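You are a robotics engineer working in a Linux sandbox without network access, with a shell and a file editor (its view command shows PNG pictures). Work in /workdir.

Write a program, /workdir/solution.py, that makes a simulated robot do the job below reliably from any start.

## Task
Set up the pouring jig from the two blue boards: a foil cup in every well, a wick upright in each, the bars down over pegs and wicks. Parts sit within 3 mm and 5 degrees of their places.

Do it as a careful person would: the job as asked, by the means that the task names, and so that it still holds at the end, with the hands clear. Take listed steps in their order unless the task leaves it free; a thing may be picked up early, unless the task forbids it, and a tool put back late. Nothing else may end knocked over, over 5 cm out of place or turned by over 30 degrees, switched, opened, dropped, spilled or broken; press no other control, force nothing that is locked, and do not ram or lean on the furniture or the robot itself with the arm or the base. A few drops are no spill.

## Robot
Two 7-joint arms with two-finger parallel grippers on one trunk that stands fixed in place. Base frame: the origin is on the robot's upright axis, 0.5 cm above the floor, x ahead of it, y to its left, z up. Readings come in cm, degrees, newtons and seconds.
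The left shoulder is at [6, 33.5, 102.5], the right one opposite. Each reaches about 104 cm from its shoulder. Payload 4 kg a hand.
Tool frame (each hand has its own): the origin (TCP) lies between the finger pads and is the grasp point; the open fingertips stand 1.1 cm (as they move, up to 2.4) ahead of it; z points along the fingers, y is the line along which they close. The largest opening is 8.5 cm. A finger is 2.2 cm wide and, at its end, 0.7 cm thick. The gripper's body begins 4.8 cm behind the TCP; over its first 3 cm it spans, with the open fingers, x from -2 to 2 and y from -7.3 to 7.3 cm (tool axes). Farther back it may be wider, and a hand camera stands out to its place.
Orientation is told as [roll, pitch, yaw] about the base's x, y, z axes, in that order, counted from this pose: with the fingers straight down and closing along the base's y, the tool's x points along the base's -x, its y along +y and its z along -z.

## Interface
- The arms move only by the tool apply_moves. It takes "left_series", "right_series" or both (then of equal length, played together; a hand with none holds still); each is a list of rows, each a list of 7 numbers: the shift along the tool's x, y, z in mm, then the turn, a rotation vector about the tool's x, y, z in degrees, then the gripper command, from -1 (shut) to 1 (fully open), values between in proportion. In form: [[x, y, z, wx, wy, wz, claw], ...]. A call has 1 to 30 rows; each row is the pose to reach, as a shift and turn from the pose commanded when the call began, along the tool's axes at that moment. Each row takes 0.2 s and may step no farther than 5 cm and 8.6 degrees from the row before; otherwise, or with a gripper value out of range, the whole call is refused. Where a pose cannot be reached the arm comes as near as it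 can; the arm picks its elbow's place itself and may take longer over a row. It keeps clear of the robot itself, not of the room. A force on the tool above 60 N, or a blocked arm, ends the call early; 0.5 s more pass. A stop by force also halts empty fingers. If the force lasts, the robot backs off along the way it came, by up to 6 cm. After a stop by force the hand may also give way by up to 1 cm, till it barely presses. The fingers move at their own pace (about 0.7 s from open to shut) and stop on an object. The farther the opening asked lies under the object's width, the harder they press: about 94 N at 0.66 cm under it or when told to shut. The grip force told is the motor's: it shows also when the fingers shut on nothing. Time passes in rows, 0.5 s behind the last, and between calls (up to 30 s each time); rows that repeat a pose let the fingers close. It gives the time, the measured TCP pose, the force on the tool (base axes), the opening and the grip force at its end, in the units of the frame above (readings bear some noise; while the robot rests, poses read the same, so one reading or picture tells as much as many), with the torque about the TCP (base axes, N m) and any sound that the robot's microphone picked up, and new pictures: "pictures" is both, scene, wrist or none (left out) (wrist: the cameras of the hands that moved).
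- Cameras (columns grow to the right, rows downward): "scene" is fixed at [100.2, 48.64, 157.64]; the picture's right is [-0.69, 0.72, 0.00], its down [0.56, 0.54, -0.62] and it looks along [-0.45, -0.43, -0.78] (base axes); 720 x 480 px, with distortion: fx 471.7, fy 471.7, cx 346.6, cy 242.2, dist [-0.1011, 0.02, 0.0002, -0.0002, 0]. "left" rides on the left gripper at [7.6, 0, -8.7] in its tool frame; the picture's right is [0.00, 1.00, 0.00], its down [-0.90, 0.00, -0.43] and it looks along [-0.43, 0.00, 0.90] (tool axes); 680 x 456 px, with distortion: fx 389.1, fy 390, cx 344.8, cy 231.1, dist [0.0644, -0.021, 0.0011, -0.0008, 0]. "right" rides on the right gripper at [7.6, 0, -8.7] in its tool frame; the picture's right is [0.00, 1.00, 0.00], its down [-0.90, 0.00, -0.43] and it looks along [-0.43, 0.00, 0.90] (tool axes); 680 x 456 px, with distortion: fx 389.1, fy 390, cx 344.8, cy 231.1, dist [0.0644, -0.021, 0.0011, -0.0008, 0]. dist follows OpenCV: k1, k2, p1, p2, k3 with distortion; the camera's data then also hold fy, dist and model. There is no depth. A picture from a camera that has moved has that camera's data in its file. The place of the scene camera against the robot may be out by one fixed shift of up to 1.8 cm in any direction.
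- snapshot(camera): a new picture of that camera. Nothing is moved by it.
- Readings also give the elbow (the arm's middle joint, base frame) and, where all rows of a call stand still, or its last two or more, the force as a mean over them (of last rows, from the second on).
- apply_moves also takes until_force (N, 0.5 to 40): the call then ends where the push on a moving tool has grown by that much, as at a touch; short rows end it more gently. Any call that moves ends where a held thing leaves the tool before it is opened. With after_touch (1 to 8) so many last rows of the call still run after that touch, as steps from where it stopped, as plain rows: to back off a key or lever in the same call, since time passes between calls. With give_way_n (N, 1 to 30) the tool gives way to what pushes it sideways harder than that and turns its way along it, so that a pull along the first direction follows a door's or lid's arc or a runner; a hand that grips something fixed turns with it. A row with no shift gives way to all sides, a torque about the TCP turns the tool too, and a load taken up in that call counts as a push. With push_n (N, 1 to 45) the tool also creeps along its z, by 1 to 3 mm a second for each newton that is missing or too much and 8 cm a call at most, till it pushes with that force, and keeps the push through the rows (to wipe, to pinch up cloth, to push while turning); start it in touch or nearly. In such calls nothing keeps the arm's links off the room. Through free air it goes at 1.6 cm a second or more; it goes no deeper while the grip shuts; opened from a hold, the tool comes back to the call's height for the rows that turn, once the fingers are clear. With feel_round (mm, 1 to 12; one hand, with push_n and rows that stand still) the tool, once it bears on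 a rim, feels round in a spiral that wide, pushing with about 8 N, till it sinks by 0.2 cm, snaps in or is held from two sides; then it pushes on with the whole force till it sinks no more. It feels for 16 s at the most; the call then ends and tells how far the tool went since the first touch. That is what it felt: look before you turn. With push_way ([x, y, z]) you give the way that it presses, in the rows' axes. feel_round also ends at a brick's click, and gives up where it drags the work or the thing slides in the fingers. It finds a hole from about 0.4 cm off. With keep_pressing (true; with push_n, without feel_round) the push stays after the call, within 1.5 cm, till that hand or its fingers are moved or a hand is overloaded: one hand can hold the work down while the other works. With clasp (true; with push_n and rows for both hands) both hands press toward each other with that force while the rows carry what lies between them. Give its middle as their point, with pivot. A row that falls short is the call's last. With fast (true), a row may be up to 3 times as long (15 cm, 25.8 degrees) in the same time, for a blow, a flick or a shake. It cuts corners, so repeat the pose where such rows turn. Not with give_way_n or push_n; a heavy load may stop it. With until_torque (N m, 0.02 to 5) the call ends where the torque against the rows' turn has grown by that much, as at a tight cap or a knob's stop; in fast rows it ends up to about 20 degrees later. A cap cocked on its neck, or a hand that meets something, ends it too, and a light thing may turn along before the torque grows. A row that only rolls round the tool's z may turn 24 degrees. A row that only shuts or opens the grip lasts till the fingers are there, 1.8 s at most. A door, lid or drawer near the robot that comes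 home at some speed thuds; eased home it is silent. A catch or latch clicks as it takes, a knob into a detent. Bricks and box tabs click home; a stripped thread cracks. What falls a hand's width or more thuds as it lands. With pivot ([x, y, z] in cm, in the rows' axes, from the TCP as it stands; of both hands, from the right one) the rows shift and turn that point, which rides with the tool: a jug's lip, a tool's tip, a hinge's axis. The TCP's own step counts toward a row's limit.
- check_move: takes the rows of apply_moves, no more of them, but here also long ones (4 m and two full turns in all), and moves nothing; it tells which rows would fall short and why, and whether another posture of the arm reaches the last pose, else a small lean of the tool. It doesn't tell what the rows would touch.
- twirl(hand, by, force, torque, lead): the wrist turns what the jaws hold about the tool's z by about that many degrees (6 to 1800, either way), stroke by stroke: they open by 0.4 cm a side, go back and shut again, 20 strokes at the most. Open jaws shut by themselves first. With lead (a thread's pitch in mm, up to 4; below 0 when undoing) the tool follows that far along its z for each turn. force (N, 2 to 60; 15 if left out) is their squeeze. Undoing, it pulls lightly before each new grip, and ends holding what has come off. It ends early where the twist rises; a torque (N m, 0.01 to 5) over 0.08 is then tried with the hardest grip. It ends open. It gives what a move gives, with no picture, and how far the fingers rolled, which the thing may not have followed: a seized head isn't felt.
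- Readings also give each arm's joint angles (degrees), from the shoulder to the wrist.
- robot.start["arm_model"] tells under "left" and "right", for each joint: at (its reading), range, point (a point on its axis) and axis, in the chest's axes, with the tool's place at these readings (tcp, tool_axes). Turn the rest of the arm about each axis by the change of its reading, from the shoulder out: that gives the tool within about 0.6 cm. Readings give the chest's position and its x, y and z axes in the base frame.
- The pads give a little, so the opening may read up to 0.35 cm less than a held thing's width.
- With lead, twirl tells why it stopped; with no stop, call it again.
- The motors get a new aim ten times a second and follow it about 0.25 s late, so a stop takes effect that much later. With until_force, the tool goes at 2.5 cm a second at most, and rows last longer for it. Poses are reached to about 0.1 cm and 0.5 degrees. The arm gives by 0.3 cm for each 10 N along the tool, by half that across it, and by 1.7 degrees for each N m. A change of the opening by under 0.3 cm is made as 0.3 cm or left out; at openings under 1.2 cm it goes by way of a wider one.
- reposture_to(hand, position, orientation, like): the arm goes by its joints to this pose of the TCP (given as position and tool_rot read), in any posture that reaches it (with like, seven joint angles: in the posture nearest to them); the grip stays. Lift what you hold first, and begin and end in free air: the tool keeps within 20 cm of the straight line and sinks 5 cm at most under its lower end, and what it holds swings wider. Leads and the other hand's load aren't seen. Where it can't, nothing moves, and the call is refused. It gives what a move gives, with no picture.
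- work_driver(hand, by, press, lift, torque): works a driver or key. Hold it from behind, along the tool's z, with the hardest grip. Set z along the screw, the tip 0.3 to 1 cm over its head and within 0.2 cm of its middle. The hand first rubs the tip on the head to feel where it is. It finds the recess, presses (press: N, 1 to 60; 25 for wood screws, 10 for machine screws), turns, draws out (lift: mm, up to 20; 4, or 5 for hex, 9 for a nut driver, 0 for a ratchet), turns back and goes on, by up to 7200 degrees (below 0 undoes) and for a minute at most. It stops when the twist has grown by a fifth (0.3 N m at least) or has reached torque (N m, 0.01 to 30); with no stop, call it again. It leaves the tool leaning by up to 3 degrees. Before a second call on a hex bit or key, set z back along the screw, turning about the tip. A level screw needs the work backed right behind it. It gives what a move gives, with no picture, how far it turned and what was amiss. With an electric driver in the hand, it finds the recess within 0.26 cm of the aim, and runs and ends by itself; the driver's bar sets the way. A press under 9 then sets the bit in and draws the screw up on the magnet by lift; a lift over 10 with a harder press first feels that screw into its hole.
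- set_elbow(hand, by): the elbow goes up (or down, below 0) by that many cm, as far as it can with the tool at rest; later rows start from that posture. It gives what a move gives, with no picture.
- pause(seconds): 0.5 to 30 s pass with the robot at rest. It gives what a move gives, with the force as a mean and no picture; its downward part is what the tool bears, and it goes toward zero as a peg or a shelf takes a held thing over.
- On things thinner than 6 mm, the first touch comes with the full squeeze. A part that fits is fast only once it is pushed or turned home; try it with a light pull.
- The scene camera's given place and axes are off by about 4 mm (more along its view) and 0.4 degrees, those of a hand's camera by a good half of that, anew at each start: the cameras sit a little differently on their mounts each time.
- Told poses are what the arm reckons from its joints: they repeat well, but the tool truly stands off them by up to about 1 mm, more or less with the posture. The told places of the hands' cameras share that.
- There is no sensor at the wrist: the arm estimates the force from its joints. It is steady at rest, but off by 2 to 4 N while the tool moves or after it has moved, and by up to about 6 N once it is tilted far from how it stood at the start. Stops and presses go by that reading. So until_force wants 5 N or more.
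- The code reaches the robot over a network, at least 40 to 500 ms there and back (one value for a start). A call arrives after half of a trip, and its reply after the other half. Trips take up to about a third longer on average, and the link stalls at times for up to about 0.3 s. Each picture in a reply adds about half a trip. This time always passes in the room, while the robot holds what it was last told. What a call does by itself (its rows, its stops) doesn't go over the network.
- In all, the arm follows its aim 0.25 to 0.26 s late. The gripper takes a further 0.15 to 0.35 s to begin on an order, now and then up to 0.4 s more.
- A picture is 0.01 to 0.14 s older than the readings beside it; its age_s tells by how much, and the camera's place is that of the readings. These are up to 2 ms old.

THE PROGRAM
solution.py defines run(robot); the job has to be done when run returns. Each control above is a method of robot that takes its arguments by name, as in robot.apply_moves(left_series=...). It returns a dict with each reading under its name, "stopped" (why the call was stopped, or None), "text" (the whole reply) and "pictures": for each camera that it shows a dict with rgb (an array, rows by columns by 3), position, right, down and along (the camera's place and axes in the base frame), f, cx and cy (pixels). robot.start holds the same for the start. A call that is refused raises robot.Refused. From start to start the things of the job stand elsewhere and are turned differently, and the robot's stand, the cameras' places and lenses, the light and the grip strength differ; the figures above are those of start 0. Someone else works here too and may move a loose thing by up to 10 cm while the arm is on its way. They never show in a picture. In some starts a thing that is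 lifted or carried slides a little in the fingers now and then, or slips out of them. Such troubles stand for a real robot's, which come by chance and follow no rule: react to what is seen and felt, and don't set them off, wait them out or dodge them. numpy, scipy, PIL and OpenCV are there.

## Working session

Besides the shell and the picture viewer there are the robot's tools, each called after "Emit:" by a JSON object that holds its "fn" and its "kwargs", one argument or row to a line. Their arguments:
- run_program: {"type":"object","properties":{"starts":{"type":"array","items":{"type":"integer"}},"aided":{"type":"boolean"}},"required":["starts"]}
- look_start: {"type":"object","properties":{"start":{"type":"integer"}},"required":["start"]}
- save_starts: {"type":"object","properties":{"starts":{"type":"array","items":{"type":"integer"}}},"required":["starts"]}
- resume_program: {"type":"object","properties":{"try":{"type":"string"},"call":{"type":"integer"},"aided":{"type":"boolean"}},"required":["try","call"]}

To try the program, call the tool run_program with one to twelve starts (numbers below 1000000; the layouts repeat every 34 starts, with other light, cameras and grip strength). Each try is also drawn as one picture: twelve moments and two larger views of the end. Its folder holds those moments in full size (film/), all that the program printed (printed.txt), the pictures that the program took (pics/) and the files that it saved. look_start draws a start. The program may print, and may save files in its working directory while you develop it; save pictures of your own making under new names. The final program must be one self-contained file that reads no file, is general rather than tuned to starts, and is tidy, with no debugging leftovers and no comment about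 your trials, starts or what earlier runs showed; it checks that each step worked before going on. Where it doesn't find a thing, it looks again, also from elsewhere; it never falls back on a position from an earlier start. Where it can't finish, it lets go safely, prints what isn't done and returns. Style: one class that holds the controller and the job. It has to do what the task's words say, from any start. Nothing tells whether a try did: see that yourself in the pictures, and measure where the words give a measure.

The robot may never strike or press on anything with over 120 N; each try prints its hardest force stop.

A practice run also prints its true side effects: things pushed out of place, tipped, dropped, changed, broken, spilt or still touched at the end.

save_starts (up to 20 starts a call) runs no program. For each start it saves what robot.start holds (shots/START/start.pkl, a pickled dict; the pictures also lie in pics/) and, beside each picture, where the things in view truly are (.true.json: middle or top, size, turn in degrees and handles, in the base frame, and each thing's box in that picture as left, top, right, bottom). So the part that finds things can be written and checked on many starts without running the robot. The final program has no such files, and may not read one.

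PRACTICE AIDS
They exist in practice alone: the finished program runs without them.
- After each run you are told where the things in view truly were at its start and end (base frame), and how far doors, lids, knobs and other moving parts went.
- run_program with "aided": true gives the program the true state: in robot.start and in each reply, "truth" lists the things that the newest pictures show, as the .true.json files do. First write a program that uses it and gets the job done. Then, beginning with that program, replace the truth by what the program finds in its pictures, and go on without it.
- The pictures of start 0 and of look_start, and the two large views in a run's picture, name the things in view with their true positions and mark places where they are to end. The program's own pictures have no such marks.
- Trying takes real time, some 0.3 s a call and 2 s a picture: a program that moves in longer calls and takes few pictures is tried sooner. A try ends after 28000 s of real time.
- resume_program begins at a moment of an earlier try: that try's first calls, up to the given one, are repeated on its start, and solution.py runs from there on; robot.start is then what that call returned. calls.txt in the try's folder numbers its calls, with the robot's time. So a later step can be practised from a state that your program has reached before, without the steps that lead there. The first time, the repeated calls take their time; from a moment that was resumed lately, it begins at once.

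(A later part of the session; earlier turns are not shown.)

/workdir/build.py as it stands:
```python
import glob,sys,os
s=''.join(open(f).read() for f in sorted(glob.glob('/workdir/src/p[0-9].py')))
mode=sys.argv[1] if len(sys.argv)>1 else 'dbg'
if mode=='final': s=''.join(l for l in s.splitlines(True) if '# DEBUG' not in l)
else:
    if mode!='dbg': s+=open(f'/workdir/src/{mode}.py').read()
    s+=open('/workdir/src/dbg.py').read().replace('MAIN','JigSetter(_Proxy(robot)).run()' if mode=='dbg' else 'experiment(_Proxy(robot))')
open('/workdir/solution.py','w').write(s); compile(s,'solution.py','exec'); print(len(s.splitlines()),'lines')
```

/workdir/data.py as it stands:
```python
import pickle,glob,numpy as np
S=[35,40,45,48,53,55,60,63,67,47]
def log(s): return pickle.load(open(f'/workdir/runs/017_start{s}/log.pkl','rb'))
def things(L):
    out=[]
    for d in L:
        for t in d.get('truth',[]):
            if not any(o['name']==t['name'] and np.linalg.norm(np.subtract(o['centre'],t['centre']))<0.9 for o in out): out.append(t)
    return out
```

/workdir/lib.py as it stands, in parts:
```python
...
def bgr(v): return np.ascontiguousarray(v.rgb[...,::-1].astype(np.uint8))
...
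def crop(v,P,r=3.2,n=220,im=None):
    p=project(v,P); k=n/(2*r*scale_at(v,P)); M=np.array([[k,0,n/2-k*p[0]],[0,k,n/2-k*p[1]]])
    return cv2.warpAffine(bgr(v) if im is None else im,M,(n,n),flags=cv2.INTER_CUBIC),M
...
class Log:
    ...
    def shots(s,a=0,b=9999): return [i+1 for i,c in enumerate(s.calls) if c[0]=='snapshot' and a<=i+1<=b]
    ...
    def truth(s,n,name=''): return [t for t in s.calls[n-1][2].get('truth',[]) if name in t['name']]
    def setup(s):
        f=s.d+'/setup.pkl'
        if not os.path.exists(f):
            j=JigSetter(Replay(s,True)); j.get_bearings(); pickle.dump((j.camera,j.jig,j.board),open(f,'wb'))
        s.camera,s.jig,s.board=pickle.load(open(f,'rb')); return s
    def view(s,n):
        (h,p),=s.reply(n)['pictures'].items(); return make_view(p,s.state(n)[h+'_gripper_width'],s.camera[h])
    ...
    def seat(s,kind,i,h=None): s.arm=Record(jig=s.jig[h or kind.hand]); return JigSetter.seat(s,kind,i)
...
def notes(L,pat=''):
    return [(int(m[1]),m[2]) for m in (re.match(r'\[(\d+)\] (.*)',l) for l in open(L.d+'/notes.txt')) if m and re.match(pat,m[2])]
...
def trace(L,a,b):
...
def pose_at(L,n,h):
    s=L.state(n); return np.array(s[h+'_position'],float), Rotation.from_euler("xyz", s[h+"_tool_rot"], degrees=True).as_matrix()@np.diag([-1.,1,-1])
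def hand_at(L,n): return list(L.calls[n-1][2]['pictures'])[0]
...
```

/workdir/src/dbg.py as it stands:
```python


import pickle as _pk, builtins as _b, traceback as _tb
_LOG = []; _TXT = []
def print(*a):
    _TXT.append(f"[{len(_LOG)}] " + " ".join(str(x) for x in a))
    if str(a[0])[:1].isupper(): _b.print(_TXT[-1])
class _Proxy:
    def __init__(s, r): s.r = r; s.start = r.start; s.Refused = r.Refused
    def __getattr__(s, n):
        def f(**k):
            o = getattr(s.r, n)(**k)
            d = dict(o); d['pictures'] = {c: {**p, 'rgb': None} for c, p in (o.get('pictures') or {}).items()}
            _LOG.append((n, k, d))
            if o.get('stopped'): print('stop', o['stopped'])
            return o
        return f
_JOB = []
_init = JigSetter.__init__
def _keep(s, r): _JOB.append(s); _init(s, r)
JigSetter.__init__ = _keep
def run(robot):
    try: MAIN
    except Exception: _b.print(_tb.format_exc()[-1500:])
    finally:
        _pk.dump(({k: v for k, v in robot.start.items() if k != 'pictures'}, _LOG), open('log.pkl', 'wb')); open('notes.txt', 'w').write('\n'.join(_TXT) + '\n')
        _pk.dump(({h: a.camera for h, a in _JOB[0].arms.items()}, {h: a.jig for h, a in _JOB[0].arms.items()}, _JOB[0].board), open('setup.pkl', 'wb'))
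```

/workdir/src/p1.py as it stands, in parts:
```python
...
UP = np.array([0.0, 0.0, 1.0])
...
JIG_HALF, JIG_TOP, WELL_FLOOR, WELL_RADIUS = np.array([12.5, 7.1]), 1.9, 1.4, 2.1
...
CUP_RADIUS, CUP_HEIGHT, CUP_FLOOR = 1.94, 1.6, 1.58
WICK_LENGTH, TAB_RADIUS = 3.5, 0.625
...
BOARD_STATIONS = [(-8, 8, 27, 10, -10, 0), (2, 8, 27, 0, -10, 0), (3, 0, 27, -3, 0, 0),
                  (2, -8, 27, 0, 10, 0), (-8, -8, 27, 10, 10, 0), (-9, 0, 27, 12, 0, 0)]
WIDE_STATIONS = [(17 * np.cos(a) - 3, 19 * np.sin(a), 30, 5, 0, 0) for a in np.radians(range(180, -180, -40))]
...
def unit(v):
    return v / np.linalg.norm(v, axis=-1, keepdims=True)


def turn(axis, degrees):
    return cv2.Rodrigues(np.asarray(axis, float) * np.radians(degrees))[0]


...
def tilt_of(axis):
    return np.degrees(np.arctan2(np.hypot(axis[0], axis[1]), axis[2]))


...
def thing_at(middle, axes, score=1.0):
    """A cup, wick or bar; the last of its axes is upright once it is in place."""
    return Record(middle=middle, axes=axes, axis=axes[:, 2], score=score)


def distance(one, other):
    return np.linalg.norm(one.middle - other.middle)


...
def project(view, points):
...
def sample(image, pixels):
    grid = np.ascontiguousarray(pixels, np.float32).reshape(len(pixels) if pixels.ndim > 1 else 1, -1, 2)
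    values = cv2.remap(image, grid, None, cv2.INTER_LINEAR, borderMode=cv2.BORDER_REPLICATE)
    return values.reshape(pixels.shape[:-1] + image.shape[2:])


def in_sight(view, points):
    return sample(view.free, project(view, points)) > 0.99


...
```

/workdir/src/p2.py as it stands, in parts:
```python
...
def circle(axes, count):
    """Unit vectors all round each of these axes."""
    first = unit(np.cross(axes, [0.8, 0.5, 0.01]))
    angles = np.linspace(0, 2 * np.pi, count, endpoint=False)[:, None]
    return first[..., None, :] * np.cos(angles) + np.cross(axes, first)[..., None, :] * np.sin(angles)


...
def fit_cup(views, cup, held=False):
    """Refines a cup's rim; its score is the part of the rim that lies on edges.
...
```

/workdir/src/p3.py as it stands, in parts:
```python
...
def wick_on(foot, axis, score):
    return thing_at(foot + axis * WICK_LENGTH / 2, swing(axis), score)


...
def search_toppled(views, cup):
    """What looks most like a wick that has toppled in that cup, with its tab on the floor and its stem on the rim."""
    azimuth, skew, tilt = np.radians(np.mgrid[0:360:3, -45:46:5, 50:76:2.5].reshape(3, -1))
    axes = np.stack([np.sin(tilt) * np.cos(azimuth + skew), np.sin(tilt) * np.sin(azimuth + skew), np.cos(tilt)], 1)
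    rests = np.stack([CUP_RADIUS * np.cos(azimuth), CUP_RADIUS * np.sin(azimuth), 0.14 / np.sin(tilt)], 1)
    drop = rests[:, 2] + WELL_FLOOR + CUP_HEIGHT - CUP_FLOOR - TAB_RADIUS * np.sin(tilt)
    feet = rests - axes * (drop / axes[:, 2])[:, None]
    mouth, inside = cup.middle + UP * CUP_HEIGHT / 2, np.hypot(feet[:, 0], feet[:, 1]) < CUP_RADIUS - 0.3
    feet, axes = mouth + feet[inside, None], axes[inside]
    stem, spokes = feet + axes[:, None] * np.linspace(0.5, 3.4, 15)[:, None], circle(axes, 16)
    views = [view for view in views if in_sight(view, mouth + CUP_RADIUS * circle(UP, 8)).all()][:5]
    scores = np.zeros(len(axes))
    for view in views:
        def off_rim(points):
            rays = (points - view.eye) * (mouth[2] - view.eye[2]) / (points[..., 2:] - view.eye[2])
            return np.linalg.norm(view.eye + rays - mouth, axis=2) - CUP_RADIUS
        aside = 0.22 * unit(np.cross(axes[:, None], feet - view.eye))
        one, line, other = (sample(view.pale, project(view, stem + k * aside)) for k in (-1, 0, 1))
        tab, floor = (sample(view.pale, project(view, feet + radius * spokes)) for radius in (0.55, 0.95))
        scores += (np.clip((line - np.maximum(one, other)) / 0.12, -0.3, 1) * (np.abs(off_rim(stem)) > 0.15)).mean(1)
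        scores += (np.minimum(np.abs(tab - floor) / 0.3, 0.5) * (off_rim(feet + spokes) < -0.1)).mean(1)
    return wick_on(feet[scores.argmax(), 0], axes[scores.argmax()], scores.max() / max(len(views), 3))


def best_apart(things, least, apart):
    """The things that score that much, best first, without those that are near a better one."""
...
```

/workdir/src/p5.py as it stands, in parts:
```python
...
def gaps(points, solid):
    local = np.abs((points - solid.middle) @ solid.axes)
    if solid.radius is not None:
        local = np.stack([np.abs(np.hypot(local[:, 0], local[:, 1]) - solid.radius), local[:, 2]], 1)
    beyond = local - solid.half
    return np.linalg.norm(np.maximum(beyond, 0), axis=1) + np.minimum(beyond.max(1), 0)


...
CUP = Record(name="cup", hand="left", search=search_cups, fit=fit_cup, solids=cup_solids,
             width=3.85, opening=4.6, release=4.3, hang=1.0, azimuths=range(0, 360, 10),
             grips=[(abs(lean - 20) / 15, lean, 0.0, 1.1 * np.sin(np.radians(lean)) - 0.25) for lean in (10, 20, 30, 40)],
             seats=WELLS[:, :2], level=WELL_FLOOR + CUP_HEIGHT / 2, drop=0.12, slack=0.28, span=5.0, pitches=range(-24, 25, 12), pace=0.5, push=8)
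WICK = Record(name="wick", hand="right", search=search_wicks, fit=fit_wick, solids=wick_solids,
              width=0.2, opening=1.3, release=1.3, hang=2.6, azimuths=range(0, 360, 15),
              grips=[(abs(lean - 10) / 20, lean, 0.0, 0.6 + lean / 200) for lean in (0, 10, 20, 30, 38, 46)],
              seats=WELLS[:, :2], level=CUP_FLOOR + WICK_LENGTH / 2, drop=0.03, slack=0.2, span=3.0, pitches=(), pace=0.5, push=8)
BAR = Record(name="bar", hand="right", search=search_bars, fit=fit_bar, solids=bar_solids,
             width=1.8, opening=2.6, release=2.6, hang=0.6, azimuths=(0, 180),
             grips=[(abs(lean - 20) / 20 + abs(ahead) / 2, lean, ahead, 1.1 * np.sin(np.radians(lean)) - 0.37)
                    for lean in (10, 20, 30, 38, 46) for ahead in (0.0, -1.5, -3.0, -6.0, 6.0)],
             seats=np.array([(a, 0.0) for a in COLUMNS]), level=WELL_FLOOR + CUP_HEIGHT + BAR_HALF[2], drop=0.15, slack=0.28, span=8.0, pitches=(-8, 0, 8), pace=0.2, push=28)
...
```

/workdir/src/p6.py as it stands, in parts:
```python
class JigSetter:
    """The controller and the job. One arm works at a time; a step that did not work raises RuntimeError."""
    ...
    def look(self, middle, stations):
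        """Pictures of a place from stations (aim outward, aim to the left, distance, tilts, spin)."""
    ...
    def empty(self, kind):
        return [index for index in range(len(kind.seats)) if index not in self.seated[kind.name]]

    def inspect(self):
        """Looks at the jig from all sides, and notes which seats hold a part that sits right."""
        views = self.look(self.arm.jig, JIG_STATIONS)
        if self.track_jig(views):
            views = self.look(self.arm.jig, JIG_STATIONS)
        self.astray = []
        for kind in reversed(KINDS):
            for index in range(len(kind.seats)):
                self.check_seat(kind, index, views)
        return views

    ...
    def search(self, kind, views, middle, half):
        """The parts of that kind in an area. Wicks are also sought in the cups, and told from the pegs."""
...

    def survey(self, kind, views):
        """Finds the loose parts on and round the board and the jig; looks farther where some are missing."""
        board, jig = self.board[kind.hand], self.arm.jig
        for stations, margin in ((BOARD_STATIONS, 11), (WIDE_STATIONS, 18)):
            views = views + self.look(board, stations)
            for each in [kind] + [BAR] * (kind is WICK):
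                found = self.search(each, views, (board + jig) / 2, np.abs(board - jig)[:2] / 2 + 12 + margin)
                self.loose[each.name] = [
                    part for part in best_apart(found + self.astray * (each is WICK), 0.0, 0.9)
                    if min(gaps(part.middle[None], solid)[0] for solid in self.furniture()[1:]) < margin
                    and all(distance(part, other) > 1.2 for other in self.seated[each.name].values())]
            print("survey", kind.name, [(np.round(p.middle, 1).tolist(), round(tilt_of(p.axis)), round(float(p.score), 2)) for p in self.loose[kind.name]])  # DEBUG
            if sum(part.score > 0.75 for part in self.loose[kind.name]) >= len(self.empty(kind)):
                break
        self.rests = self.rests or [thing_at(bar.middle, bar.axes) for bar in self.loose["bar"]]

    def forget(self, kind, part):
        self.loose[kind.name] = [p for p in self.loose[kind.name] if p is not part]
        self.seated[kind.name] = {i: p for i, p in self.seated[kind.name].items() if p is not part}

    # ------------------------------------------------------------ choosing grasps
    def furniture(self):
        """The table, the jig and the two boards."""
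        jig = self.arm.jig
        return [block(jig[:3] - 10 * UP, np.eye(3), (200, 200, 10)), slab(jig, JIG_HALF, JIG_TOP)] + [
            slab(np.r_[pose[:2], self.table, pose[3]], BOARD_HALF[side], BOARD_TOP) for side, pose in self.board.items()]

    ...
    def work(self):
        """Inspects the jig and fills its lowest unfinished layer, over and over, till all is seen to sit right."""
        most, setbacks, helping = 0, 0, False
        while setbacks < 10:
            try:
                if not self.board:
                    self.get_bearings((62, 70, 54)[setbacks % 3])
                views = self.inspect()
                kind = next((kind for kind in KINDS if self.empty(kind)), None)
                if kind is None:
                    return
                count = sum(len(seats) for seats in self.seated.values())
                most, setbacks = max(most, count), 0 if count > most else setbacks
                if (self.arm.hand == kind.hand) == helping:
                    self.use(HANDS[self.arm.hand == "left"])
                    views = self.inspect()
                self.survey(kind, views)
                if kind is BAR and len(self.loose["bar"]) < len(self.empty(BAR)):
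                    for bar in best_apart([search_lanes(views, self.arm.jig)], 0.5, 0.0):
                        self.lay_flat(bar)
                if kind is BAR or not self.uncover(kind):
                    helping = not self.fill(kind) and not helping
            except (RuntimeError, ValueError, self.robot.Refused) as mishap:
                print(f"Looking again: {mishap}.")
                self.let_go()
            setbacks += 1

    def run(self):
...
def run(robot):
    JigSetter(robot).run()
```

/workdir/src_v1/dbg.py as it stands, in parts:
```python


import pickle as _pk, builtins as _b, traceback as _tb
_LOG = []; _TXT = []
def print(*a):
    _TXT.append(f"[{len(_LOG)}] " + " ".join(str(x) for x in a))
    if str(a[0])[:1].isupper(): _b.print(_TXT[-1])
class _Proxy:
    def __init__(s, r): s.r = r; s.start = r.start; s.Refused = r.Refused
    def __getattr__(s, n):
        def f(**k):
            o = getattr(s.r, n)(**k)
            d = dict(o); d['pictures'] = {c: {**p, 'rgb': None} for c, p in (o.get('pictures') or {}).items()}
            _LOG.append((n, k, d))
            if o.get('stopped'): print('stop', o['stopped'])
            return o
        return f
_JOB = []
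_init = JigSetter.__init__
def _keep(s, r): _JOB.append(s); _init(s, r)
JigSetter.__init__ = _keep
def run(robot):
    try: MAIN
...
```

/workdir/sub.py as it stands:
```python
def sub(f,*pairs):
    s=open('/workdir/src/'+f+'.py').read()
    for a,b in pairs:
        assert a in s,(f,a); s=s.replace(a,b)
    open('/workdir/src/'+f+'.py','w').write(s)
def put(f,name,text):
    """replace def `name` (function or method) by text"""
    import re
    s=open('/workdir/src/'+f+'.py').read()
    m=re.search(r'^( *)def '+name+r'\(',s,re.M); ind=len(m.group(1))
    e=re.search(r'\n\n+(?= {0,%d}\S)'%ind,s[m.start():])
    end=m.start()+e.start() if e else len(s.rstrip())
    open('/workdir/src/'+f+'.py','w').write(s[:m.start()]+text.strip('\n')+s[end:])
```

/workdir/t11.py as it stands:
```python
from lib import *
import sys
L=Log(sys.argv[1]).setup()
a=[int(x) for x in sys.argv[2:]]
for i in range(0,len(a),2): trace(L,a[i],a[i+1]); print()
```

Emit:
{"fn": "resume_program", "kwargs": {
  "try": "033_start190",
  "call": 661,
  "aided": true
}}

```text
start 190: the program ran to its end; ended at 2263 s after 640 calls; force stops 0; side effects: none; picture: runs/036_start190/film.png
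truly, at the start (base frame, cm): pouring jig middle [65.9, 9.6, 79.6], turned -93.0 degrees; pleated foil cup middle [74.3, 45.7, 78.4], turned -179.0 degrees; pleated foil cup middle [58.3, 36.2, 78.4], turned -68.0 degrees; pleated foil cup middle [58.2, 29.4, 78.4], turned -45.0 degrees; pleated foil cup middle [63.7, 43.0, 78.4], turned -88.0 degrees; pleated foil cup middle [57.5, 44.6, 78.4], turned 139.0 degrees; pleated foil cup middle [68.7, 27.5, 78.4], turned -97.0 degrees; pleated foil cup middle [71.6, 39.3, 78.4], turned 47.0 degrees; pleated foil cup middle [75.1, 27.7, 78.2], turned 180.0 degrees; long straight wick middle [62.1, -16.6, 79.4], turned -58.0 degrees; long straight wick middle [69.6, -12.8, 79.4], turned 8.0 degrees; long straight wick middle [71.1, -34.7, 78.6], turned -77.0 degrees; long straight wick middle [61.6, -11.7, 79.4], turned -90.0 degrees; long straight wick middle [73.2, -7.1, 78.6], turned -138.0 degrees; long straight wick middle [52.4, -32.9, 78.6], turned -83.0 degrees; long straight wick middle [52.8, -25.1, 78.6], turned 7.0 degrees
truly, at the end (base frame, cm): 
[183] Looking again: a wick is not where it was seen.
[472] Looking again: a wick is not where it was seen.
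[640] Not done: 1 of the 8 wicks are not in place.
[640] Not done: 4 of the 4 bars are not in place.
```

```bash
cd /workdir && grep -v "sits cup\|unwind" runs/036_start190/notes.txt | awk '!/sits (wick|bar) [0-9] 5/' | cut -c1-190 | head -24; grep "^.7[0-9]. sits wick" runs/036_start190/notes.txt; cat > t52.py <<'EOF'
from lib import *
import sys
L=Log(sys.argv[1]).setup(); S=L.shots(1,int(sys.argv[2]))[-5:]
ims=[cv2.resize(bgr(L.view(n)),None,fx=.75,fy=.75) for n in (S[0],S[1],S[3],S[4])]
cv2.imwrite('v.png',np.vstack([np.hstack(ims[:2]),np.hstack(ims[2:])]))
EOF
python3 t52.py 036_start190 $(grep "sits cup 0 5" runs/036_start190/notes.txt | sed -n 2p | tr -d '[' | cut -d']' -f1)
```

```text
[83] survey wick [([79.2, -11.1, 78.3], 38, 0.69), ([68.6, 4.9, 79.9], 96, 0.64)]
[101] survey wick [([68.7, 4.9, 79.9], 95, 0.67)]
[140] survey wick [([79.7, 1.2, 78.5], 78, 0.72), ([63.3, 7.8, 79.6], 70, 0.68), ([68.7, 4.9, 79.9], 94, 0.64)]
[158] survey wick [([63.3, 7.8, 79.6], 70, 0.68), ([79.2, -0.3, 80.0], 60, 0.62)]
[164] righting 3.2 1.3 inf [(30, -75), (32, 40)]
[166] approach wick [63.26  7.5  79.56] 0.64 [-0.03  0.32  0.1 ] 0.56 30
[175] put wick [-0.13 -0.08  0.  ] [-2.5, 1.6, 3.4]
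[183] Looking again: a wick is not where it was seen.
[207] survey wick [([79.7, 1.5, 78.1], 58, 0.75), ([79.3, 1.1, 78.8], 52, 0.65)]
[225] survey wick [([82.1, 8.1, 81.2], 27, 0.67)]
[269] survey wick []
[290] survey wick []
[332] survey wick [([79.7, 1.2, 78.6], 80, 0.74)]
[350] survey wick []
[384] survey wick [([68.7, 4.9, 79.9], 95, 0.65)]
[402] survey wick [([68.7, 4.9, 79.9], 95, 0.7)]
[442] survey wick []
[460] survey wick [([82.3, 8.2, 80.8], 24, 0.71), ([85.8, -36.5, 80.2], 0, 0.63)]
[472] Looking again: a wick is not where it was seen.
[496] survey wick [([79.6, 1.2, 78.5], 78, 0.65)]
[514] survey wick []
[548] survey wick [([79.1, -11.1, 78.4], 40, 0.68), ([68.7, 4.9, 79.8], 98, 0.63)]
[571] survey wick [([68.7, 4.9, 79.8], 94, 0.7)]
[614] survey wick [([79.6, 1.2, 78.6], 78, 0.63)]
[71] sits wick 0 5 [-0.03  0.08  0.  ] 0.0 0.71
[71] sits wick 1 5 [0.05 0.14 0.  ] 0.0 0.67
[71] sits wick 2 5 [0.05 0.04 0.  ] 0.0 0.76
[71] sits wick 3 5 [0.05 0.09 0.  ] 0.0 0.72
[71] sits wick 4 5 [-1.07 -0.15  0.  ] 0.0 0.3
[71] sits wick 5 5 [0.02 0.01 0.  ] 0.0 0.78
[71] sits wick 6 5 [-0.04 -0.03  0.  ] 0.0 0.63
[71] sits wick 7 5 [-0.08  0.05  0.  ] 0.0 0.69
```

View /workdir/v.png

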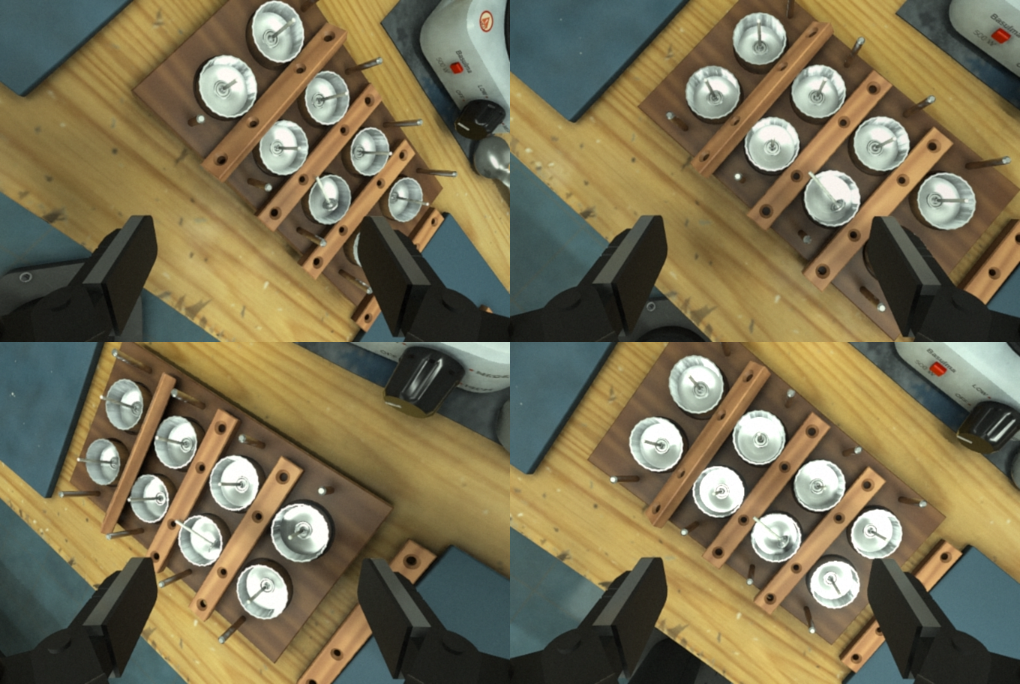

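```bash
cd /workdir && cat > t53.py <<'EOF'
from lib import *
L=Log('036_start190').setup()
trace(L,167,177)
for n in L.shots(159,184):
    print(n,[(np.round(t.get('middle'),1).tolist(),t.get('size')) for t in L.truth(n,'straight wick') if t['middle'][1]>22 or abs(t['middle'][1]-7.5)<1.2 and t['middle'][0]<65])
for m in (71,128):
    S=L.shots(1,m)[-5:]; V=[L.view(n) for n in S]; h=hand_at(L,S[-1]); c=fit_cup(V,L.seat(CUP,4,h)); w=search_toppled(V,c); print(h,c.middle,c.score,w.middle,w.axis,w.score)
ims=[]
P=pose_at(L,175,'left'); Q=P[0]+2.4*P[1][:,2]-2*UP
for n in L.shots(159,166): ims.append(crop(L.view(n),np.array([63.2,7.5,79.5]),3.2,250)[0])
for n in L.shots(176,184): ims.append(crop(L.view(n),Q,5,250)[0])
ims+=[ims[0]*0]*(8-len(ims))
cv2.imwrite('v.png',np.vstack([np.hstack(ims[:4]),np.hstack(ims[4:8])]))
EOF
python3 t53.py
```

```text
167 l 1 1.3 [63.21  7.65 85.84] [-0. 30. 81.] F [ 0. -1.  3.] w 1.33 0.0 
168 l 14 1.3 [63.19  7.57 81.79] [-0. 30. 81.] F [-3. -1.  2.] w 1.33 0.1 
169 l 1 0.0 [63.2   7.57 81.8 ] [-0. 30. 81.] F [-3. -1.  2.] w 0.23 27.5 
170 l 7 0.0 [63.18  7.61 88.45] [-0. 30. 81.] F [-0.  1.  2.] w 0.23 27.8 
171 l 21 0.0 [60.11 36.99 88.43] [   0.  -21. -158.] F [-3. -0.  2.] w 0.23 27.6 
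172 l 6 0.0 [59.31 44.07 88.4 ] [   0.  -32. -129.] F [-1.  2.  2.] w 0.23 27.6 
173 l 2 0.0 [59.32 44.04 88.43] [   0.  -32. -129.] F [-1.  1.  2.] w 0.23 27.7 
174 l 15 0.0 [59.32 44.   81.58] [   0.  -32. -129.] F [-0. -2.  3.] w 0.23 28.3 
175 l 6 0.0 [59.34 44.03 80.91] [   0.  -32. -129.] F [-2.  2.  3.] w 0.23 28.2 
     put wick [-0.13 -0.08  0.  ] [-2.5, 1.6, 3.4]
176 l 1 1.3 [59.35 44.03 80.93] [   0.  -32. -129.] F [-2.  2.  3.] w 1.29 0.1 
177 l 6 1.3 [59.35 43.99 85.85] [   0.  -32. -129.] F [-1. -0.  1.] w 1.29 0.2 Traceback (most recent call last):
  File "/workdir/t53.py", line 5, in <module>
    print(n,[(np.round(t.get('middle'),1).tolist(),t.get('size')) for t in L.truth(n,'straight wick') if t['middle'][1]>22 or abs(t['middle'][1]-7.5)<1.2 and t['middle'][0]<65])
                                                                                                         ~^^^^^^^^^^
KeyError: 'middle'
```

View /workdir/v.png

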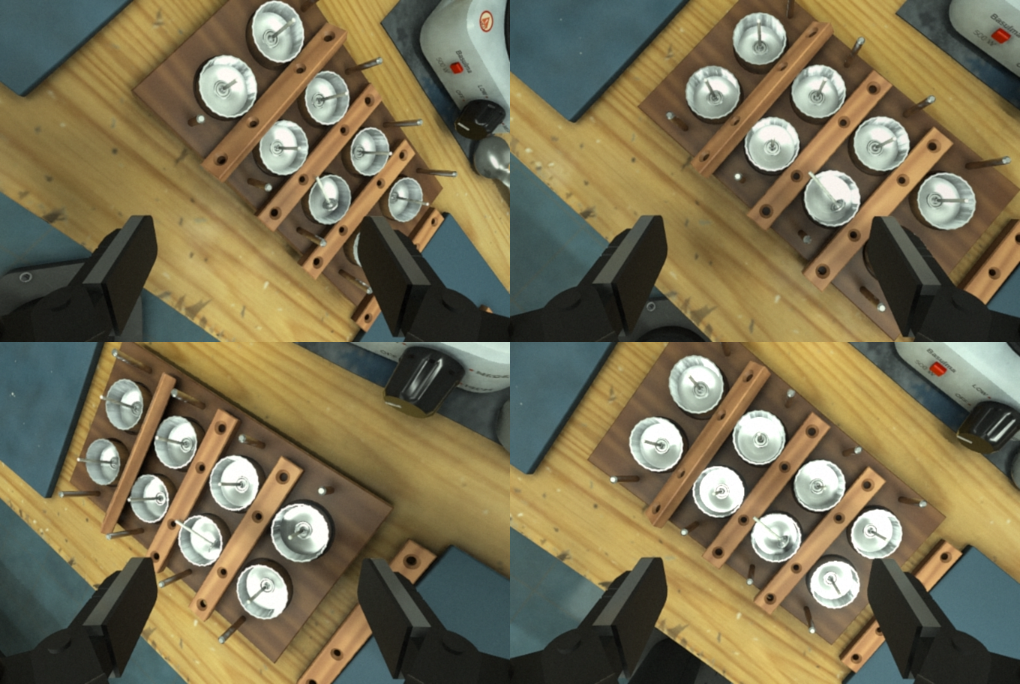

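```bash
cd /workdir && sed -i 's/^trace.*//; s/^    print(n,\[.*/    print(n,[{k:v for k,v in t.items() if k in ("middle_cm","size_cm")} for t in L.truth(n,"straight wick") for m in [[v for k,v in t.items() if "middle" in k][0]] if m[1]>22 or abs(m[1]-7.5)<1.2 and m[0]<65])/' t53.py && python3 t53.py
```

```text
Traceback (most recent call last):
  File "/workdir/t53.py", line 5, in <module>
    print(n,[{k:v for k,v in t.items() if k in ("middle_cm","size_cm")} for t in L.truth(n,"straight wick") for m in [[v for k,v in t.items() if "middle" in k][0]] if m[1]>22 or abs(m[1]-7.5)<1.2 and m[0]<65])
                                                                                                                      ~~~~~~~~~~~~~~~~~~~~~~~~~~~~~~~~~~~~~~~~~^^^
IndexError: list index out of range
```

View /workdir/v.png

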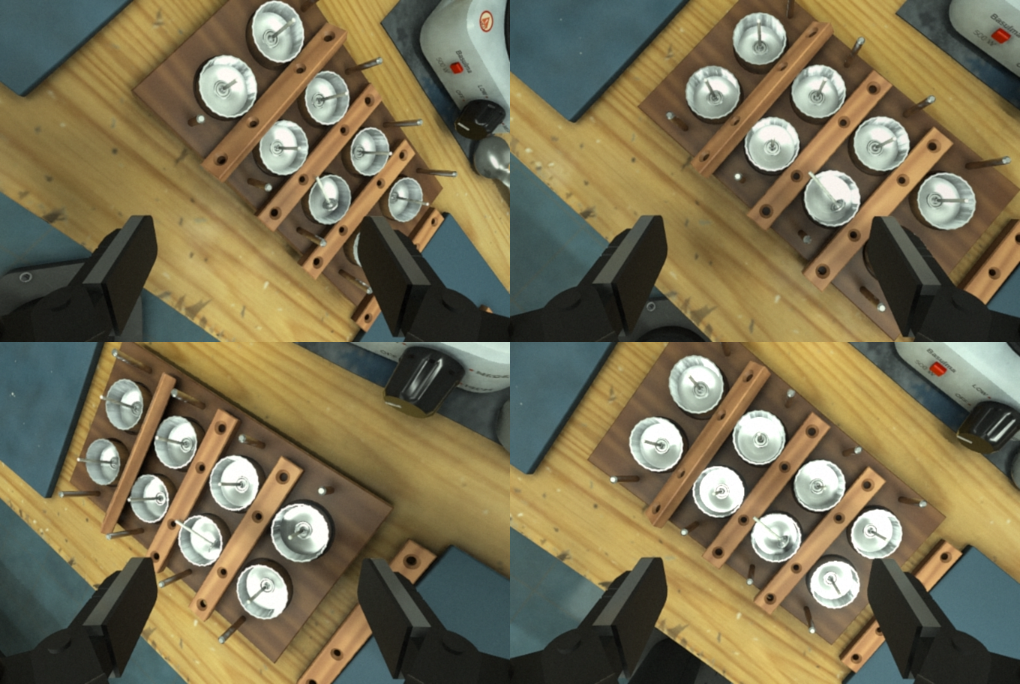

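```bash
cd /workdir && python3 - <<'EOF'
from lib import *
L=Log('036_start190'); print(L.truth(L.shots(159,170)[0],'straight wick')[0])
EOF
sed -i 's/^    print(n,\[.*/    pass/' t53.py && python3 t53.py
```

```text
{'name': 'long straight wick', 'centre': [63.7, 18.5, 80.2], 'size': [1.3, 1.2, 3.5], 'yaw': -83.0, 'tilt': 0, 'foot_top_z': [78.4, 81.9]}
right [63.14  6.99 79.02] 0.9958333333333333 [63.19  7.88 79.59] [0.23 0.91 0.34] 0.6090039631351829
left [63.18  6.97 79.05] 0.9958333333333333 [63.32  7.85 79.62] [0.15 0.93 0.34] 0.6844478368759155
```

View /workdir/v.png

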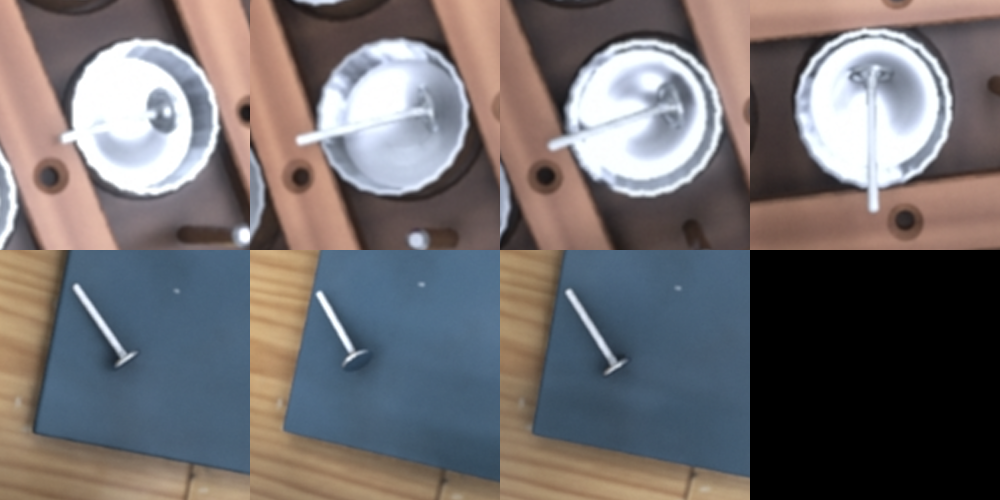

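```bash
cd /workdir && python3 - <<'EOF'
from lib import *
L=Log('036_start190')
for n in L.shots(159,184): print(n,[(t['centre'],t['tilt'],t['yaw']) for t in L.truth(n,'straight wick') if t['centre'][1]>22 or t['tilt']>10])
EOF
ls t4*.py | xargs grep -l search_toppled
```

```text
160 [([63.4, 7.8, 79.6], 70, -22.0)]
162 [([63.4, 7.8, 79.6], 70, -22.0)]
164 [([63.4, 7.8, 79.6], 70, -22.0)]
166 [([63.4, 7.8, 79.6], 70, -22.0)]
179 [([60.1, 44.5, 78.0], 98, 139.0)]
181 [([60.1, 44.5, 78.0], 98, 139.0)]
183 [([60.1, 44.5, 78.0], 98, 139.0)]
t43.py
```

```bash
cd /workdir && cat t43.py; nproc
```

```text
from lib import *
import sys
from multiprocessing import Pool
# false toppled wicks in ordinary runs
def one(r):
    L=Log(r).setup(); o=[]
    for n in [notes(L,'survey wick')[0][0],notes(L,'survey bar')[0][0]]:
        m=[k for k,t in notes(L,'sits cup 0 5') if k<n][-1]; V=[L.view(k) for k in L.shots(m-16,m)[-5:]]
        o.append(max(search_toppled(V,fit_cup(V,L.seat(CUP,i,'right'))).score for i in range(8)))
    return o
if __name__=='__main__':
    print(np.array(Pool().map(one,['023_start68','023_start70','023_start71','023_start73','023_start76','023_start77','024_start101','024_start181','024_start182','024_start185','024_start186','024_start190','024_start82'])).T)
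    L=Log('028_start188').setup()
    for n in (211,461,669):
        N=L.shots(n-16,n)[-5:]; V=[L.view(m) for m in N]
        for i in range(8):
            w=search_toppled(V,fit_cup(V,L.seat(CUP,i,'right')))
            if w.score>0.5: print(n,i,w.middle,round(tilt_of(w.axis)),round(w.score,2))
2
```

```bash
cd /workdir && cat > t54.py <<'EOF'
from lib import *
from multiprocessing import Pool
def toppled2(views, cup):
    azimuth, skew, tilt = np.radians(np.mgrid[0:360:3, -45:46:5, 50:76:2].reshape(3, -1))
    axes = np.stack([np.sin(tilt) * np.cos(azimuth + skew), np.sin(tilt) * np.sin(azimuth + skew), np.cos(tilt)], 1)
    rests = np.stack([CUP_RADIUS * np.cos(azimuth), CUP_RADIUS * np.sin(azimuth), 0.14 / np.sin(tilt)], 1)
    drop = rests[:, 2] + WELL_FLOOR + CUP_HEIGHT - CUP_FLOOR - TAB_RADIUS * np.sin(tilt)
    feet = rests - axes * (drop / axes[:, 2])[:, None]
    mouth, inside = cup.middle + UP * CUP_HEIGHT / 2, np.hypot(feet[:, 0], feet[:, 1]) < CUP_RADIUS - 0.3
    feet, axes = mouth + feet[inside, None], axes[inside]
    stem, spokes = feet + axes[:, None] * np.r_[0.6:3.5:0.2, 3.7, 3.9][:, None], circle(axes, 16)
    views = [view for view in views if in_sight(view, mouth + CUP_RADIUS * circle(UP, 8)).all()][:5]
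    scores = np.zeros(len(axes))
    for view in views:
        def off_rim(points):
            rays = (points - view.eye) * (mouth[2] - view.eye[2]) / (points[..., 2:] - view.eye[2])
            return np.linalg.norm(view.eye + rays - mouth, axis=2) - CUP_RADIUS
        aside = 0.22 * unit(np.cross(axes[:, None], feet - view.eye))
        one, line, other = (sample(view.pale, project(view, stem + k * aside)) for k in (-1, 0, 1))
        tab, floor = (sample(view.pale, project(view, feet + radius * spokes)) for radius in (0.55, 0.95))
        out = off_rim(stem)
        scores += (np.clip((line - np.maximum(one, other)) / np.where(out > 0, 0.3, 0.12), -0.3, 1) * (np.abs(out) > 0.15)) @ np.repeat([1, 3, -2], [13, 2, 2]) / 15
        scores += (np.minimum(np.abs(tab - floor) / 0.3, 0.5) * (off_rim(feet + spokes) < -0.1)).mean(1)
    return wick_on(feet[scores.argmax(), 0], axes[scores.argmax()], scores.max() / max(len(views), 3))
def one(r):
    L=Log(r).setup(); o=[]
    for n in [notes(L,'survey wick')[0][0],notes(L,'survey bar')[0][0]]:
        m=[k for k,t in notes(L,'sits cup 0 5') if k<n][-1]; V=[L.view(k) for k in L.shots(m-16,m)[-5:]]
        o.append(max(toppled2(V,fit_cup(V,L.seat(CUP,i,'right'))).score for i in range(8)))
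    return o
if __name__=='__main__':
    print(np.array(Pool().map(one,['023_start68','023_start70','023_start71','023_start73','023_start76','023_start77','024_start101','024_start181','024_start182','024_start185','024_start186','024_start190','024_start82'])).T)
    for r,ns in (('028_start188',((211,5),(461,5),(669,5))),('036_start190',((56,5),(71,5),(128,5),(164,3)))):
      L=Log(r).setup()
      for n,c in ns:
        N=L.shots(1,n)[-c:]; V=[L.view(m) for m in N]; T={tuple(t['centre']):t['tilt'] for m in N for t in L.truth(m,'straight wick') if 30<t['tilt']<85}
        for i in range(8):
            cup=fit_cup(V,L.seat(CUP,i,hand_at(L,N[-1])))
            for c,tl in T.items():
                if np.linalg.norm(c-cup.middle)<2:
                    print(r,n,i,tl,*[(w.middle-c,round(tilt_of(w.axis)),round(float(w.score),2)) for w in (search_toppled(V,cup),toppled2(V,cup))])
EOF
python3 t54.py
```

```text
[[0.4  0.49 0.42 0.43 0.26 0.41 0.42 0.47 0.47 0.36 0.39 0.45 0.36]
 [0.48 0.58 0.49 0.51 0.41 0.47 0.51 0.56 0.55 0.49 0.49 0.51 0.53]]
028_start188 211 0 66 (array([ 0.06,  0.07, -0.01]), 68, 0.9) (array([-0.08,  0.05,  0.02]), 66, 1.18)
028_start188 211 2 60 (array([ 0.06,  0.2 , -0.05]), 60, 0.83) (array([ 0.06,  0.2 , -0.05]), 60, 1.14)
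028_start188 211 5 58 (array([0.32, 0.03, 0.01]), 57, 0.78) (array([0.3 , 0.02, 0.  ]), 58, 1.04)
028_start188 461 0 65 (array([ 0.06,  0.2 , -0.01]), 68, 1.01) (array([-0.05,  0.12,  0.03]), 66, 1.31)
028_start188 461 3 59 (array([ 0.13,  0.45, -0.19]), 68, 1.08) (array([ 0.13, -0.05, -0.02]), 60, 1.3)
028_start188 461 3 64 (array([-0.57, -1.65, -0.09]), 68, 1.08) (array([-0.57, -2.15,  0.08]), 60, 1.3)
028_start188 669 0 61 (array([0.07, 0.08, 0.02]), 63, 1.26) (array([0.05, 0.1 , 0.03]), 62, 1.5)
028_start188 669 0 53 (array([-2.23, -0.42, -0.18]), 63, 1.26) (array([-2.25, -0.4 , -0.17]), 62, 1.5)
028_start188 669 1 70 (array([-0.17,  0.  , -0.01]), 72, 0.78) (array([0.16, 0.14, 0.05]), 70, 1.02)
036_start190 56 4 70 (array([-0.13, -0.29, -0.02]), 72, 0.66) (array([-0.08,  0.06,  0.04]), 70, 0.88)
036_start190 71 4 70 (array([-0.21,  0.08, -0.01]), 70, 0.61) (array([-0.21,  0.08, -0.01]), 70, 0.89)
036_start190 128 4 70 (array([-0.08,  0.05,  0.02]), 70, 0.68) (array([-0.08,  0.05,  0.02]), 70, 0.92)
036_start190 164 4 70 (array([-0.08,  0.05, -0.04]), 70, 0.61) (array([-0.08,  0.05, -0.04]), 70, 0.86)
```

```bash
cd /workdir && python3 - <<'EOF'
from sub import *
sub('p3',('50:76:2.5','50:76:2'),('np.linspace(0.5, 3.4, 15)[:, None], circle(axes, 16)','np.r_[0.6:3.5:0.2, 3.7, 3.9][:, None], circle(axes, 16)\n    weights = np.repeat([1, 3, -2], [13, 2, 2]) / 15    # along the stem, at its tip and past it'),
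('''        scores += (np.clip((line - np.maximum(one, other)) / 0.12, -0.3, 1) * (np.abs(off_rim(stem)) > 0.15)).mean(1)
''','''        contrast = (line - np.maximum(one, other)) / np.where(off_rim(stem) > 0, 0.3, 0.12)
        scores += (np.clip(contrast, -0.3, 1) * (np.abs(off_rim(stem)) > 0.15)) @ weights
'''))
put('p6','survey','''
    def survey(self, kind, views):
        """Finds the loose parts round their board and the jig; where some are missing, round this arm's board too."""
        places = [self.arm.jig]
        farther = (WIDE_STATIONS, 18) if self.arm.hand == kind.hand else (BOARD_STATIONS, 11)
        for side, stations, margin in ((kind.hand, BOARD_STATIONS, 11), (self.arm.hand, *farther)):
            places.append(self.board[side])
            views = views + self.look(places[-1], stations)
            low, high = np.min(places, 0), np.max(places, 0)
            for each in [kind] + [BAR] * (kind is WICK):
                found = self.search(each, views, (low + high) / 2, (high - low)[:2] / 2 + 12 + margin)
                self.loose[each.name] = [
                    part for part in best_apart(found + self.astray * (each is WICK), 0.0, 0.9)
                    if min(gaps(part.middle[None], solid)[0] for solid in self.furniture()[1:]) < margin
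                    and all(distance(part, other) > 1.2 for other in self.seated[each.name].values())]
            print("survey", kind.name, [(np.round(p.middle, 1).tolist(), round(tilt_of(p.axis)), round(float(p.score), 2)) for p in self.loose[kind.name]])  # DEBUG
            if sum(part.score > 0.75 for part in self.loose[kind.name]) >= len(self.empty(kind)):
                break
        self.rests = self.rests or [thing_at(bar.middle, bar.axes) for bar in self.loose["bar"]]
''')
EOF
python3 build.py
```

```text
1636 lines
```

Emit:
{"fn": "resume_program", "kwargs": {
  "try": "033_start190",
  "call": 661,
  "aided": true
}}

```text
start 190: the program ran to its end; ended at 1574 s after 361 calls; force stops 0; side effects: none; picture: runs/037_start190/film.png
truly, at the start (base frame, cm): pouring jig middle [65.9, 9.6, 79.6], turned -93.0 degrees; pleated foil cup middle [74.3, 45.7, 78.4], turned -179.0 degrees; pleated foil cup middle [58.3, 36.2, 78.4], turned -68.0 degrees; pleated foil cup middle [58.2, 29.4, 78.4], turned -45.0 degrees; pleated foil cup middle [63.7, 43.0, 78.4], turned -88.0 degrees; pleated foil cup middle [57.5, 44.6, 78.4], turned 139.0 degrees; pleated foil cup middle [68.7, 27.5, 78.4], turned -97.0 degrees; pleated foil cup middle [71.6, 39.3, 78.4], turned 47.0 degrees; pleated foil cup middle [75.1, 27.7, 78.2], turned 180.0 degrees; long straight wick middle [62.1, -16.6, 79.4], turned -58.0 degrees; long straight wick middle [69.6, -12.8, 79.4], turned 8.0 degrees; long straight wick middle [71.1, -34.7, 78.6], turned -77.0 degrees; long straight wick middle [61.6, -11.7, 79.4], turned -90.0 degrees; long straight wick middle [73.2, -7.1, 78.6], turned -138.0 degrees; long straight wick middle [52.4, -32.9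, 78.6], turned -83.0 degrees; long straight wick middle [52.8, -25.1, 78.6], turned 7.0 degrees
truly, at the end (base frame, cm): pouring jig middle [66.1, 9.6, 79.6], turned -93.0 degrees; pleated foil cup middle [69.1, 18.3, 79.0], turned 159.0 degrees; pleated foil cup middle [68.2, 0.8, 79.0], turned -142.0 degrees; pleated foil cup middle [68.8, 12.4, 79.0], turned -106.0 degrees; pleated foil cup middle [68.6, 6.7, 79.0], turned -136.0 degrees; pleated foil cup middle [63.0, 0.9, 79.0], turned 156.0 degrees; pleated foil cup middle [63.6, 12.5, 79.0], turned -120.0 degrees; pleated foil cup middle [63.4, 6.7, 79.0], turned 16.0 degrees; pleated foil cup middle [63.9, 18.4, 79.0], turned 157.0 degrees; long straight wick middle [63.9, 18.5, 80.2], turned -83.0 degrees; long straight wick middle [68.8, 12.4, 80.2], turned 37.0 degrees; long straight wick middle [68.2, 0.8, 80.2], turned -35.0 degrees; long straight wick middle [69.1, 18.3, 80.2], turned -47.0 degrees; long straight wick middle [63.6, 12.5, 80.2], turned -113.0 degrees; long straight wick middle [63.4, 6.7, 80.2], turned -28.0 degrees; long straight wick middle [68.6, 6.6, 80.2], turned 13.0 degrees
[291] Looking again: a bar is not where it was seen.
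```

```bash
cd /workdir && grep -v "sits cup\|unwind\|held" runs/037_start190/notes.txt | awk '!/sits (wick|bar) [0-9] 5/' | cut -c1-170; tail -22 runs/037_start190/notes.txt | grep "sits bar"; python3 t11.py 037_start190 274 286 | cut -c1-130
```

```text
[82] survey wick [([63.2, 7.9, 79.6], 70, 0.89), ([68.3, 6.6, 80.2], 0, 0.75), ([68.6, 4.9, 79.9], 95, 0.64), ([63.4, 5.2, 79.8], 92, 0.63)]
[88] righting 14.3 1.3 inf [(33, 40), (83, 88)]
[90] approach wick [63.18  7.88 79.59] 1.02 [ 0.13 -0.01  0.01] 0.71 33
[98] put wick [ 0.01 -0.1   0.01] [-2.6, 4.3, 0.3]
[111] approach wick [ 56.96 -30.12  79.38] 0.86 [-0.01 -0.02  0.  ] 0.86 0
[117] slid [63.18  6.82 85.14] 0.2 1.0
[120] put wick [-0.01 -0.06 -0.03] [1.2, 2.6, -0.2]
[124] sits wick 4 1 [-0.07 -0.04  0.  ] 0.0 0.72
[157] survey bar [([64.1, -5.8, 77.3], 1, 0.91), ([65.8, 9.6, 79.3], 0, 0.88), ([64.7, 3.9, 79.3], 0, 0.88)]
[169] survey bar [([64.1, -5.8, 77.3], 1, 0.91), ([64.7, 3.9, 79.3], 0, 0.88), ([65.8, 9.6, 79.3], 0, 0.87), ([65.7, 15.5, 79.8], 22, 0.64)]
[177] approach bar [64.73  3.9  79.31] 0.94 [-0.04  0.   -0.54] 0.81 20
[183] slid [66.37 18.26 84.26] 0.3 0.78
[186] put bar [ 0.19  0.04 -0.03] [-2.3, 0.5, 0.0]
[190] sits bar 0 1 [ 0.13 -0.04 -0.01] 0.0 0.96
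[222] approach bar [59.28 -5.66 77.29] 0.95 [ 0.   -0.    0.01] 0.99 20
[228] slid [66.04 12.57 84.37] 0.4 0.78
[231] put bar [ 0.1   0.01 -0.  ] [-3.5, 1.6, 1.4]
[235] sits bar 1 1 [ 0.14 -0.02  0.01] 0.2 0.93
[261] approach bar [70.91  9.33 79.31] 0.96 [-0.15  0.03 -0.25] 0.86 10
[267] slid [65.78  6.65 84.15] 2.0 0.6
[270] put bar [0.14 0.01 0.02] [-2.4, 0.5, 1.6]
[274] sits bar 2 1 [-0.06  0.01 -0.2 ] 1.1 0.94
[291] Looking again: a bar is not where it was seen.
[315] survey bar [([64.9, 15.4, 79.3], 0, 0.89)]
[335] approach bar [62.01 15.45 79.3 ] 0.94 [-0.07  0.01 -0.51] 0.75 20
[341] slid [65.51  0.88 84.23] 0.5 0.77
[344] put bar [ 0.09  0.05 -0.03] [-3.6, -1.2, -2.1]
[348] sits bar 3 1 [ 0.09 -0.   -0.01] 0.2 0.96
[348] sits bar 3 1 [ 0.09 -0.   -0.01] 0.2 0.96
[358] sits bar 0 5 [ 0.04 -0.02 -0.01] 0.2 0.91
[358] sits bar 1 5 [-0.01 -0.03 -0.02] 0.2 0.9
[358] sits bar 2 5 [ 0.03  0.02 -0.04] 0.3 0.9
[358] sits bar 3 5 [ 0.02 -0.01 -0.05] 0.1 0.9
274 pic
     sits bar 2 1 [-0.06  0.01 -0.2 ] 1.1 0.94
275 l 6 8.5 [62.17 19.75 87.6 ] [ 19.  29. 171.] F [-3.  2.  2.] w 8.5 0.0 
276 pic
277 l 7 8.5 [60.49 14.2  87.64] [-20.  28. 155.] F [-1.  2. -0.] w 8.5 0.1 
278 pic
279 l 4 8.5 [63.29 16.35 88.59] [ -0.  18. 163.] F [-2. -0.  0.] w 8.5 0.0 
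280 pic
281 l 5 8.5 [74.52 15.37 85.74] [ -0.   0. 178.] F [-2. -1.  1.] w 8.5 0.0 
282 l 1 0.0 [74.52 15.33 85.79] [ -0.   0. 178.] F [-2. -0.  1.] w 0.0 18.0 
283 l 18 0.0 [71.04 15.47 82.16] [ -0.   0. 178.] F [-3. -1.  3.] w 0.0 17.8 
284 l 3 0.0 [71.71 15.46 82.11] [ -0.   0. 178.] F [-2.  1.  1.] w 0.0 18.0 
285 l 5 0.0 [71.74 15.42 85.74] [ -0.   0. 178.] F [-2. -1.  0.] w 0.0 17.9 
286 l 7 8.5 [59.18 19.97 87.62] [ 19.  28. 171.] F [-3. -1. -0.] w 8.5 0.1 
```

```bash
cd /workdir && python3 - <<'EOF'
from sub import *
sub('p6',('''                if kind is BAR and len(self.loose["bar"]) < len(self.empty(BAR)):
''','''                if kind is BAR and self.lacks(BAR):
'''),('''            if sum(part.score > 0.75 for part in self.loose[kind.name]) >= len(self.empty(kind)):
''','''            if not self.lacks(kind):
'''),('''    def inspect(self):''','''    def lacks(self, kind):
        return sum(part.score > 0.75 for part in self.loose[kind.name]) < len(self.empty(kind))

    def inspect(self):'''))
EOF
grep "survey bar" runs/024_start190/notes.txt | head -1; cat > src/x6.py <<'EOF'

def experiment(robot):
    j = JigSetter(robot)
    j.rests = [thing_at(np.array(p), turn(UP, -3)) for p in RESTS]
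    j.run()
EOF
python3 - <<'EOF'
import re,ast
l=[l for l in open('/workdir/runs/024_start190/notes.txt') if 'survey bar' in l][0]
R=[p[0] for p in ast.literal_eval(l.split('survey bar ')[1])]
open('/workdir/src/x6.py','a').write(f'RESTS={R}\n')
EOF
python3 build.py x6
```

```text
[513] survey bar [([62.9, -20.1, 78.9], 0, 0.95), ([62.8, -23.5, 78.9], 0, 0.95), ([62.4, -30.3, 78.9], 0, 0.94), ([62.6, -26.9, 78.9], 0, 0.93)]
1645 lines
```

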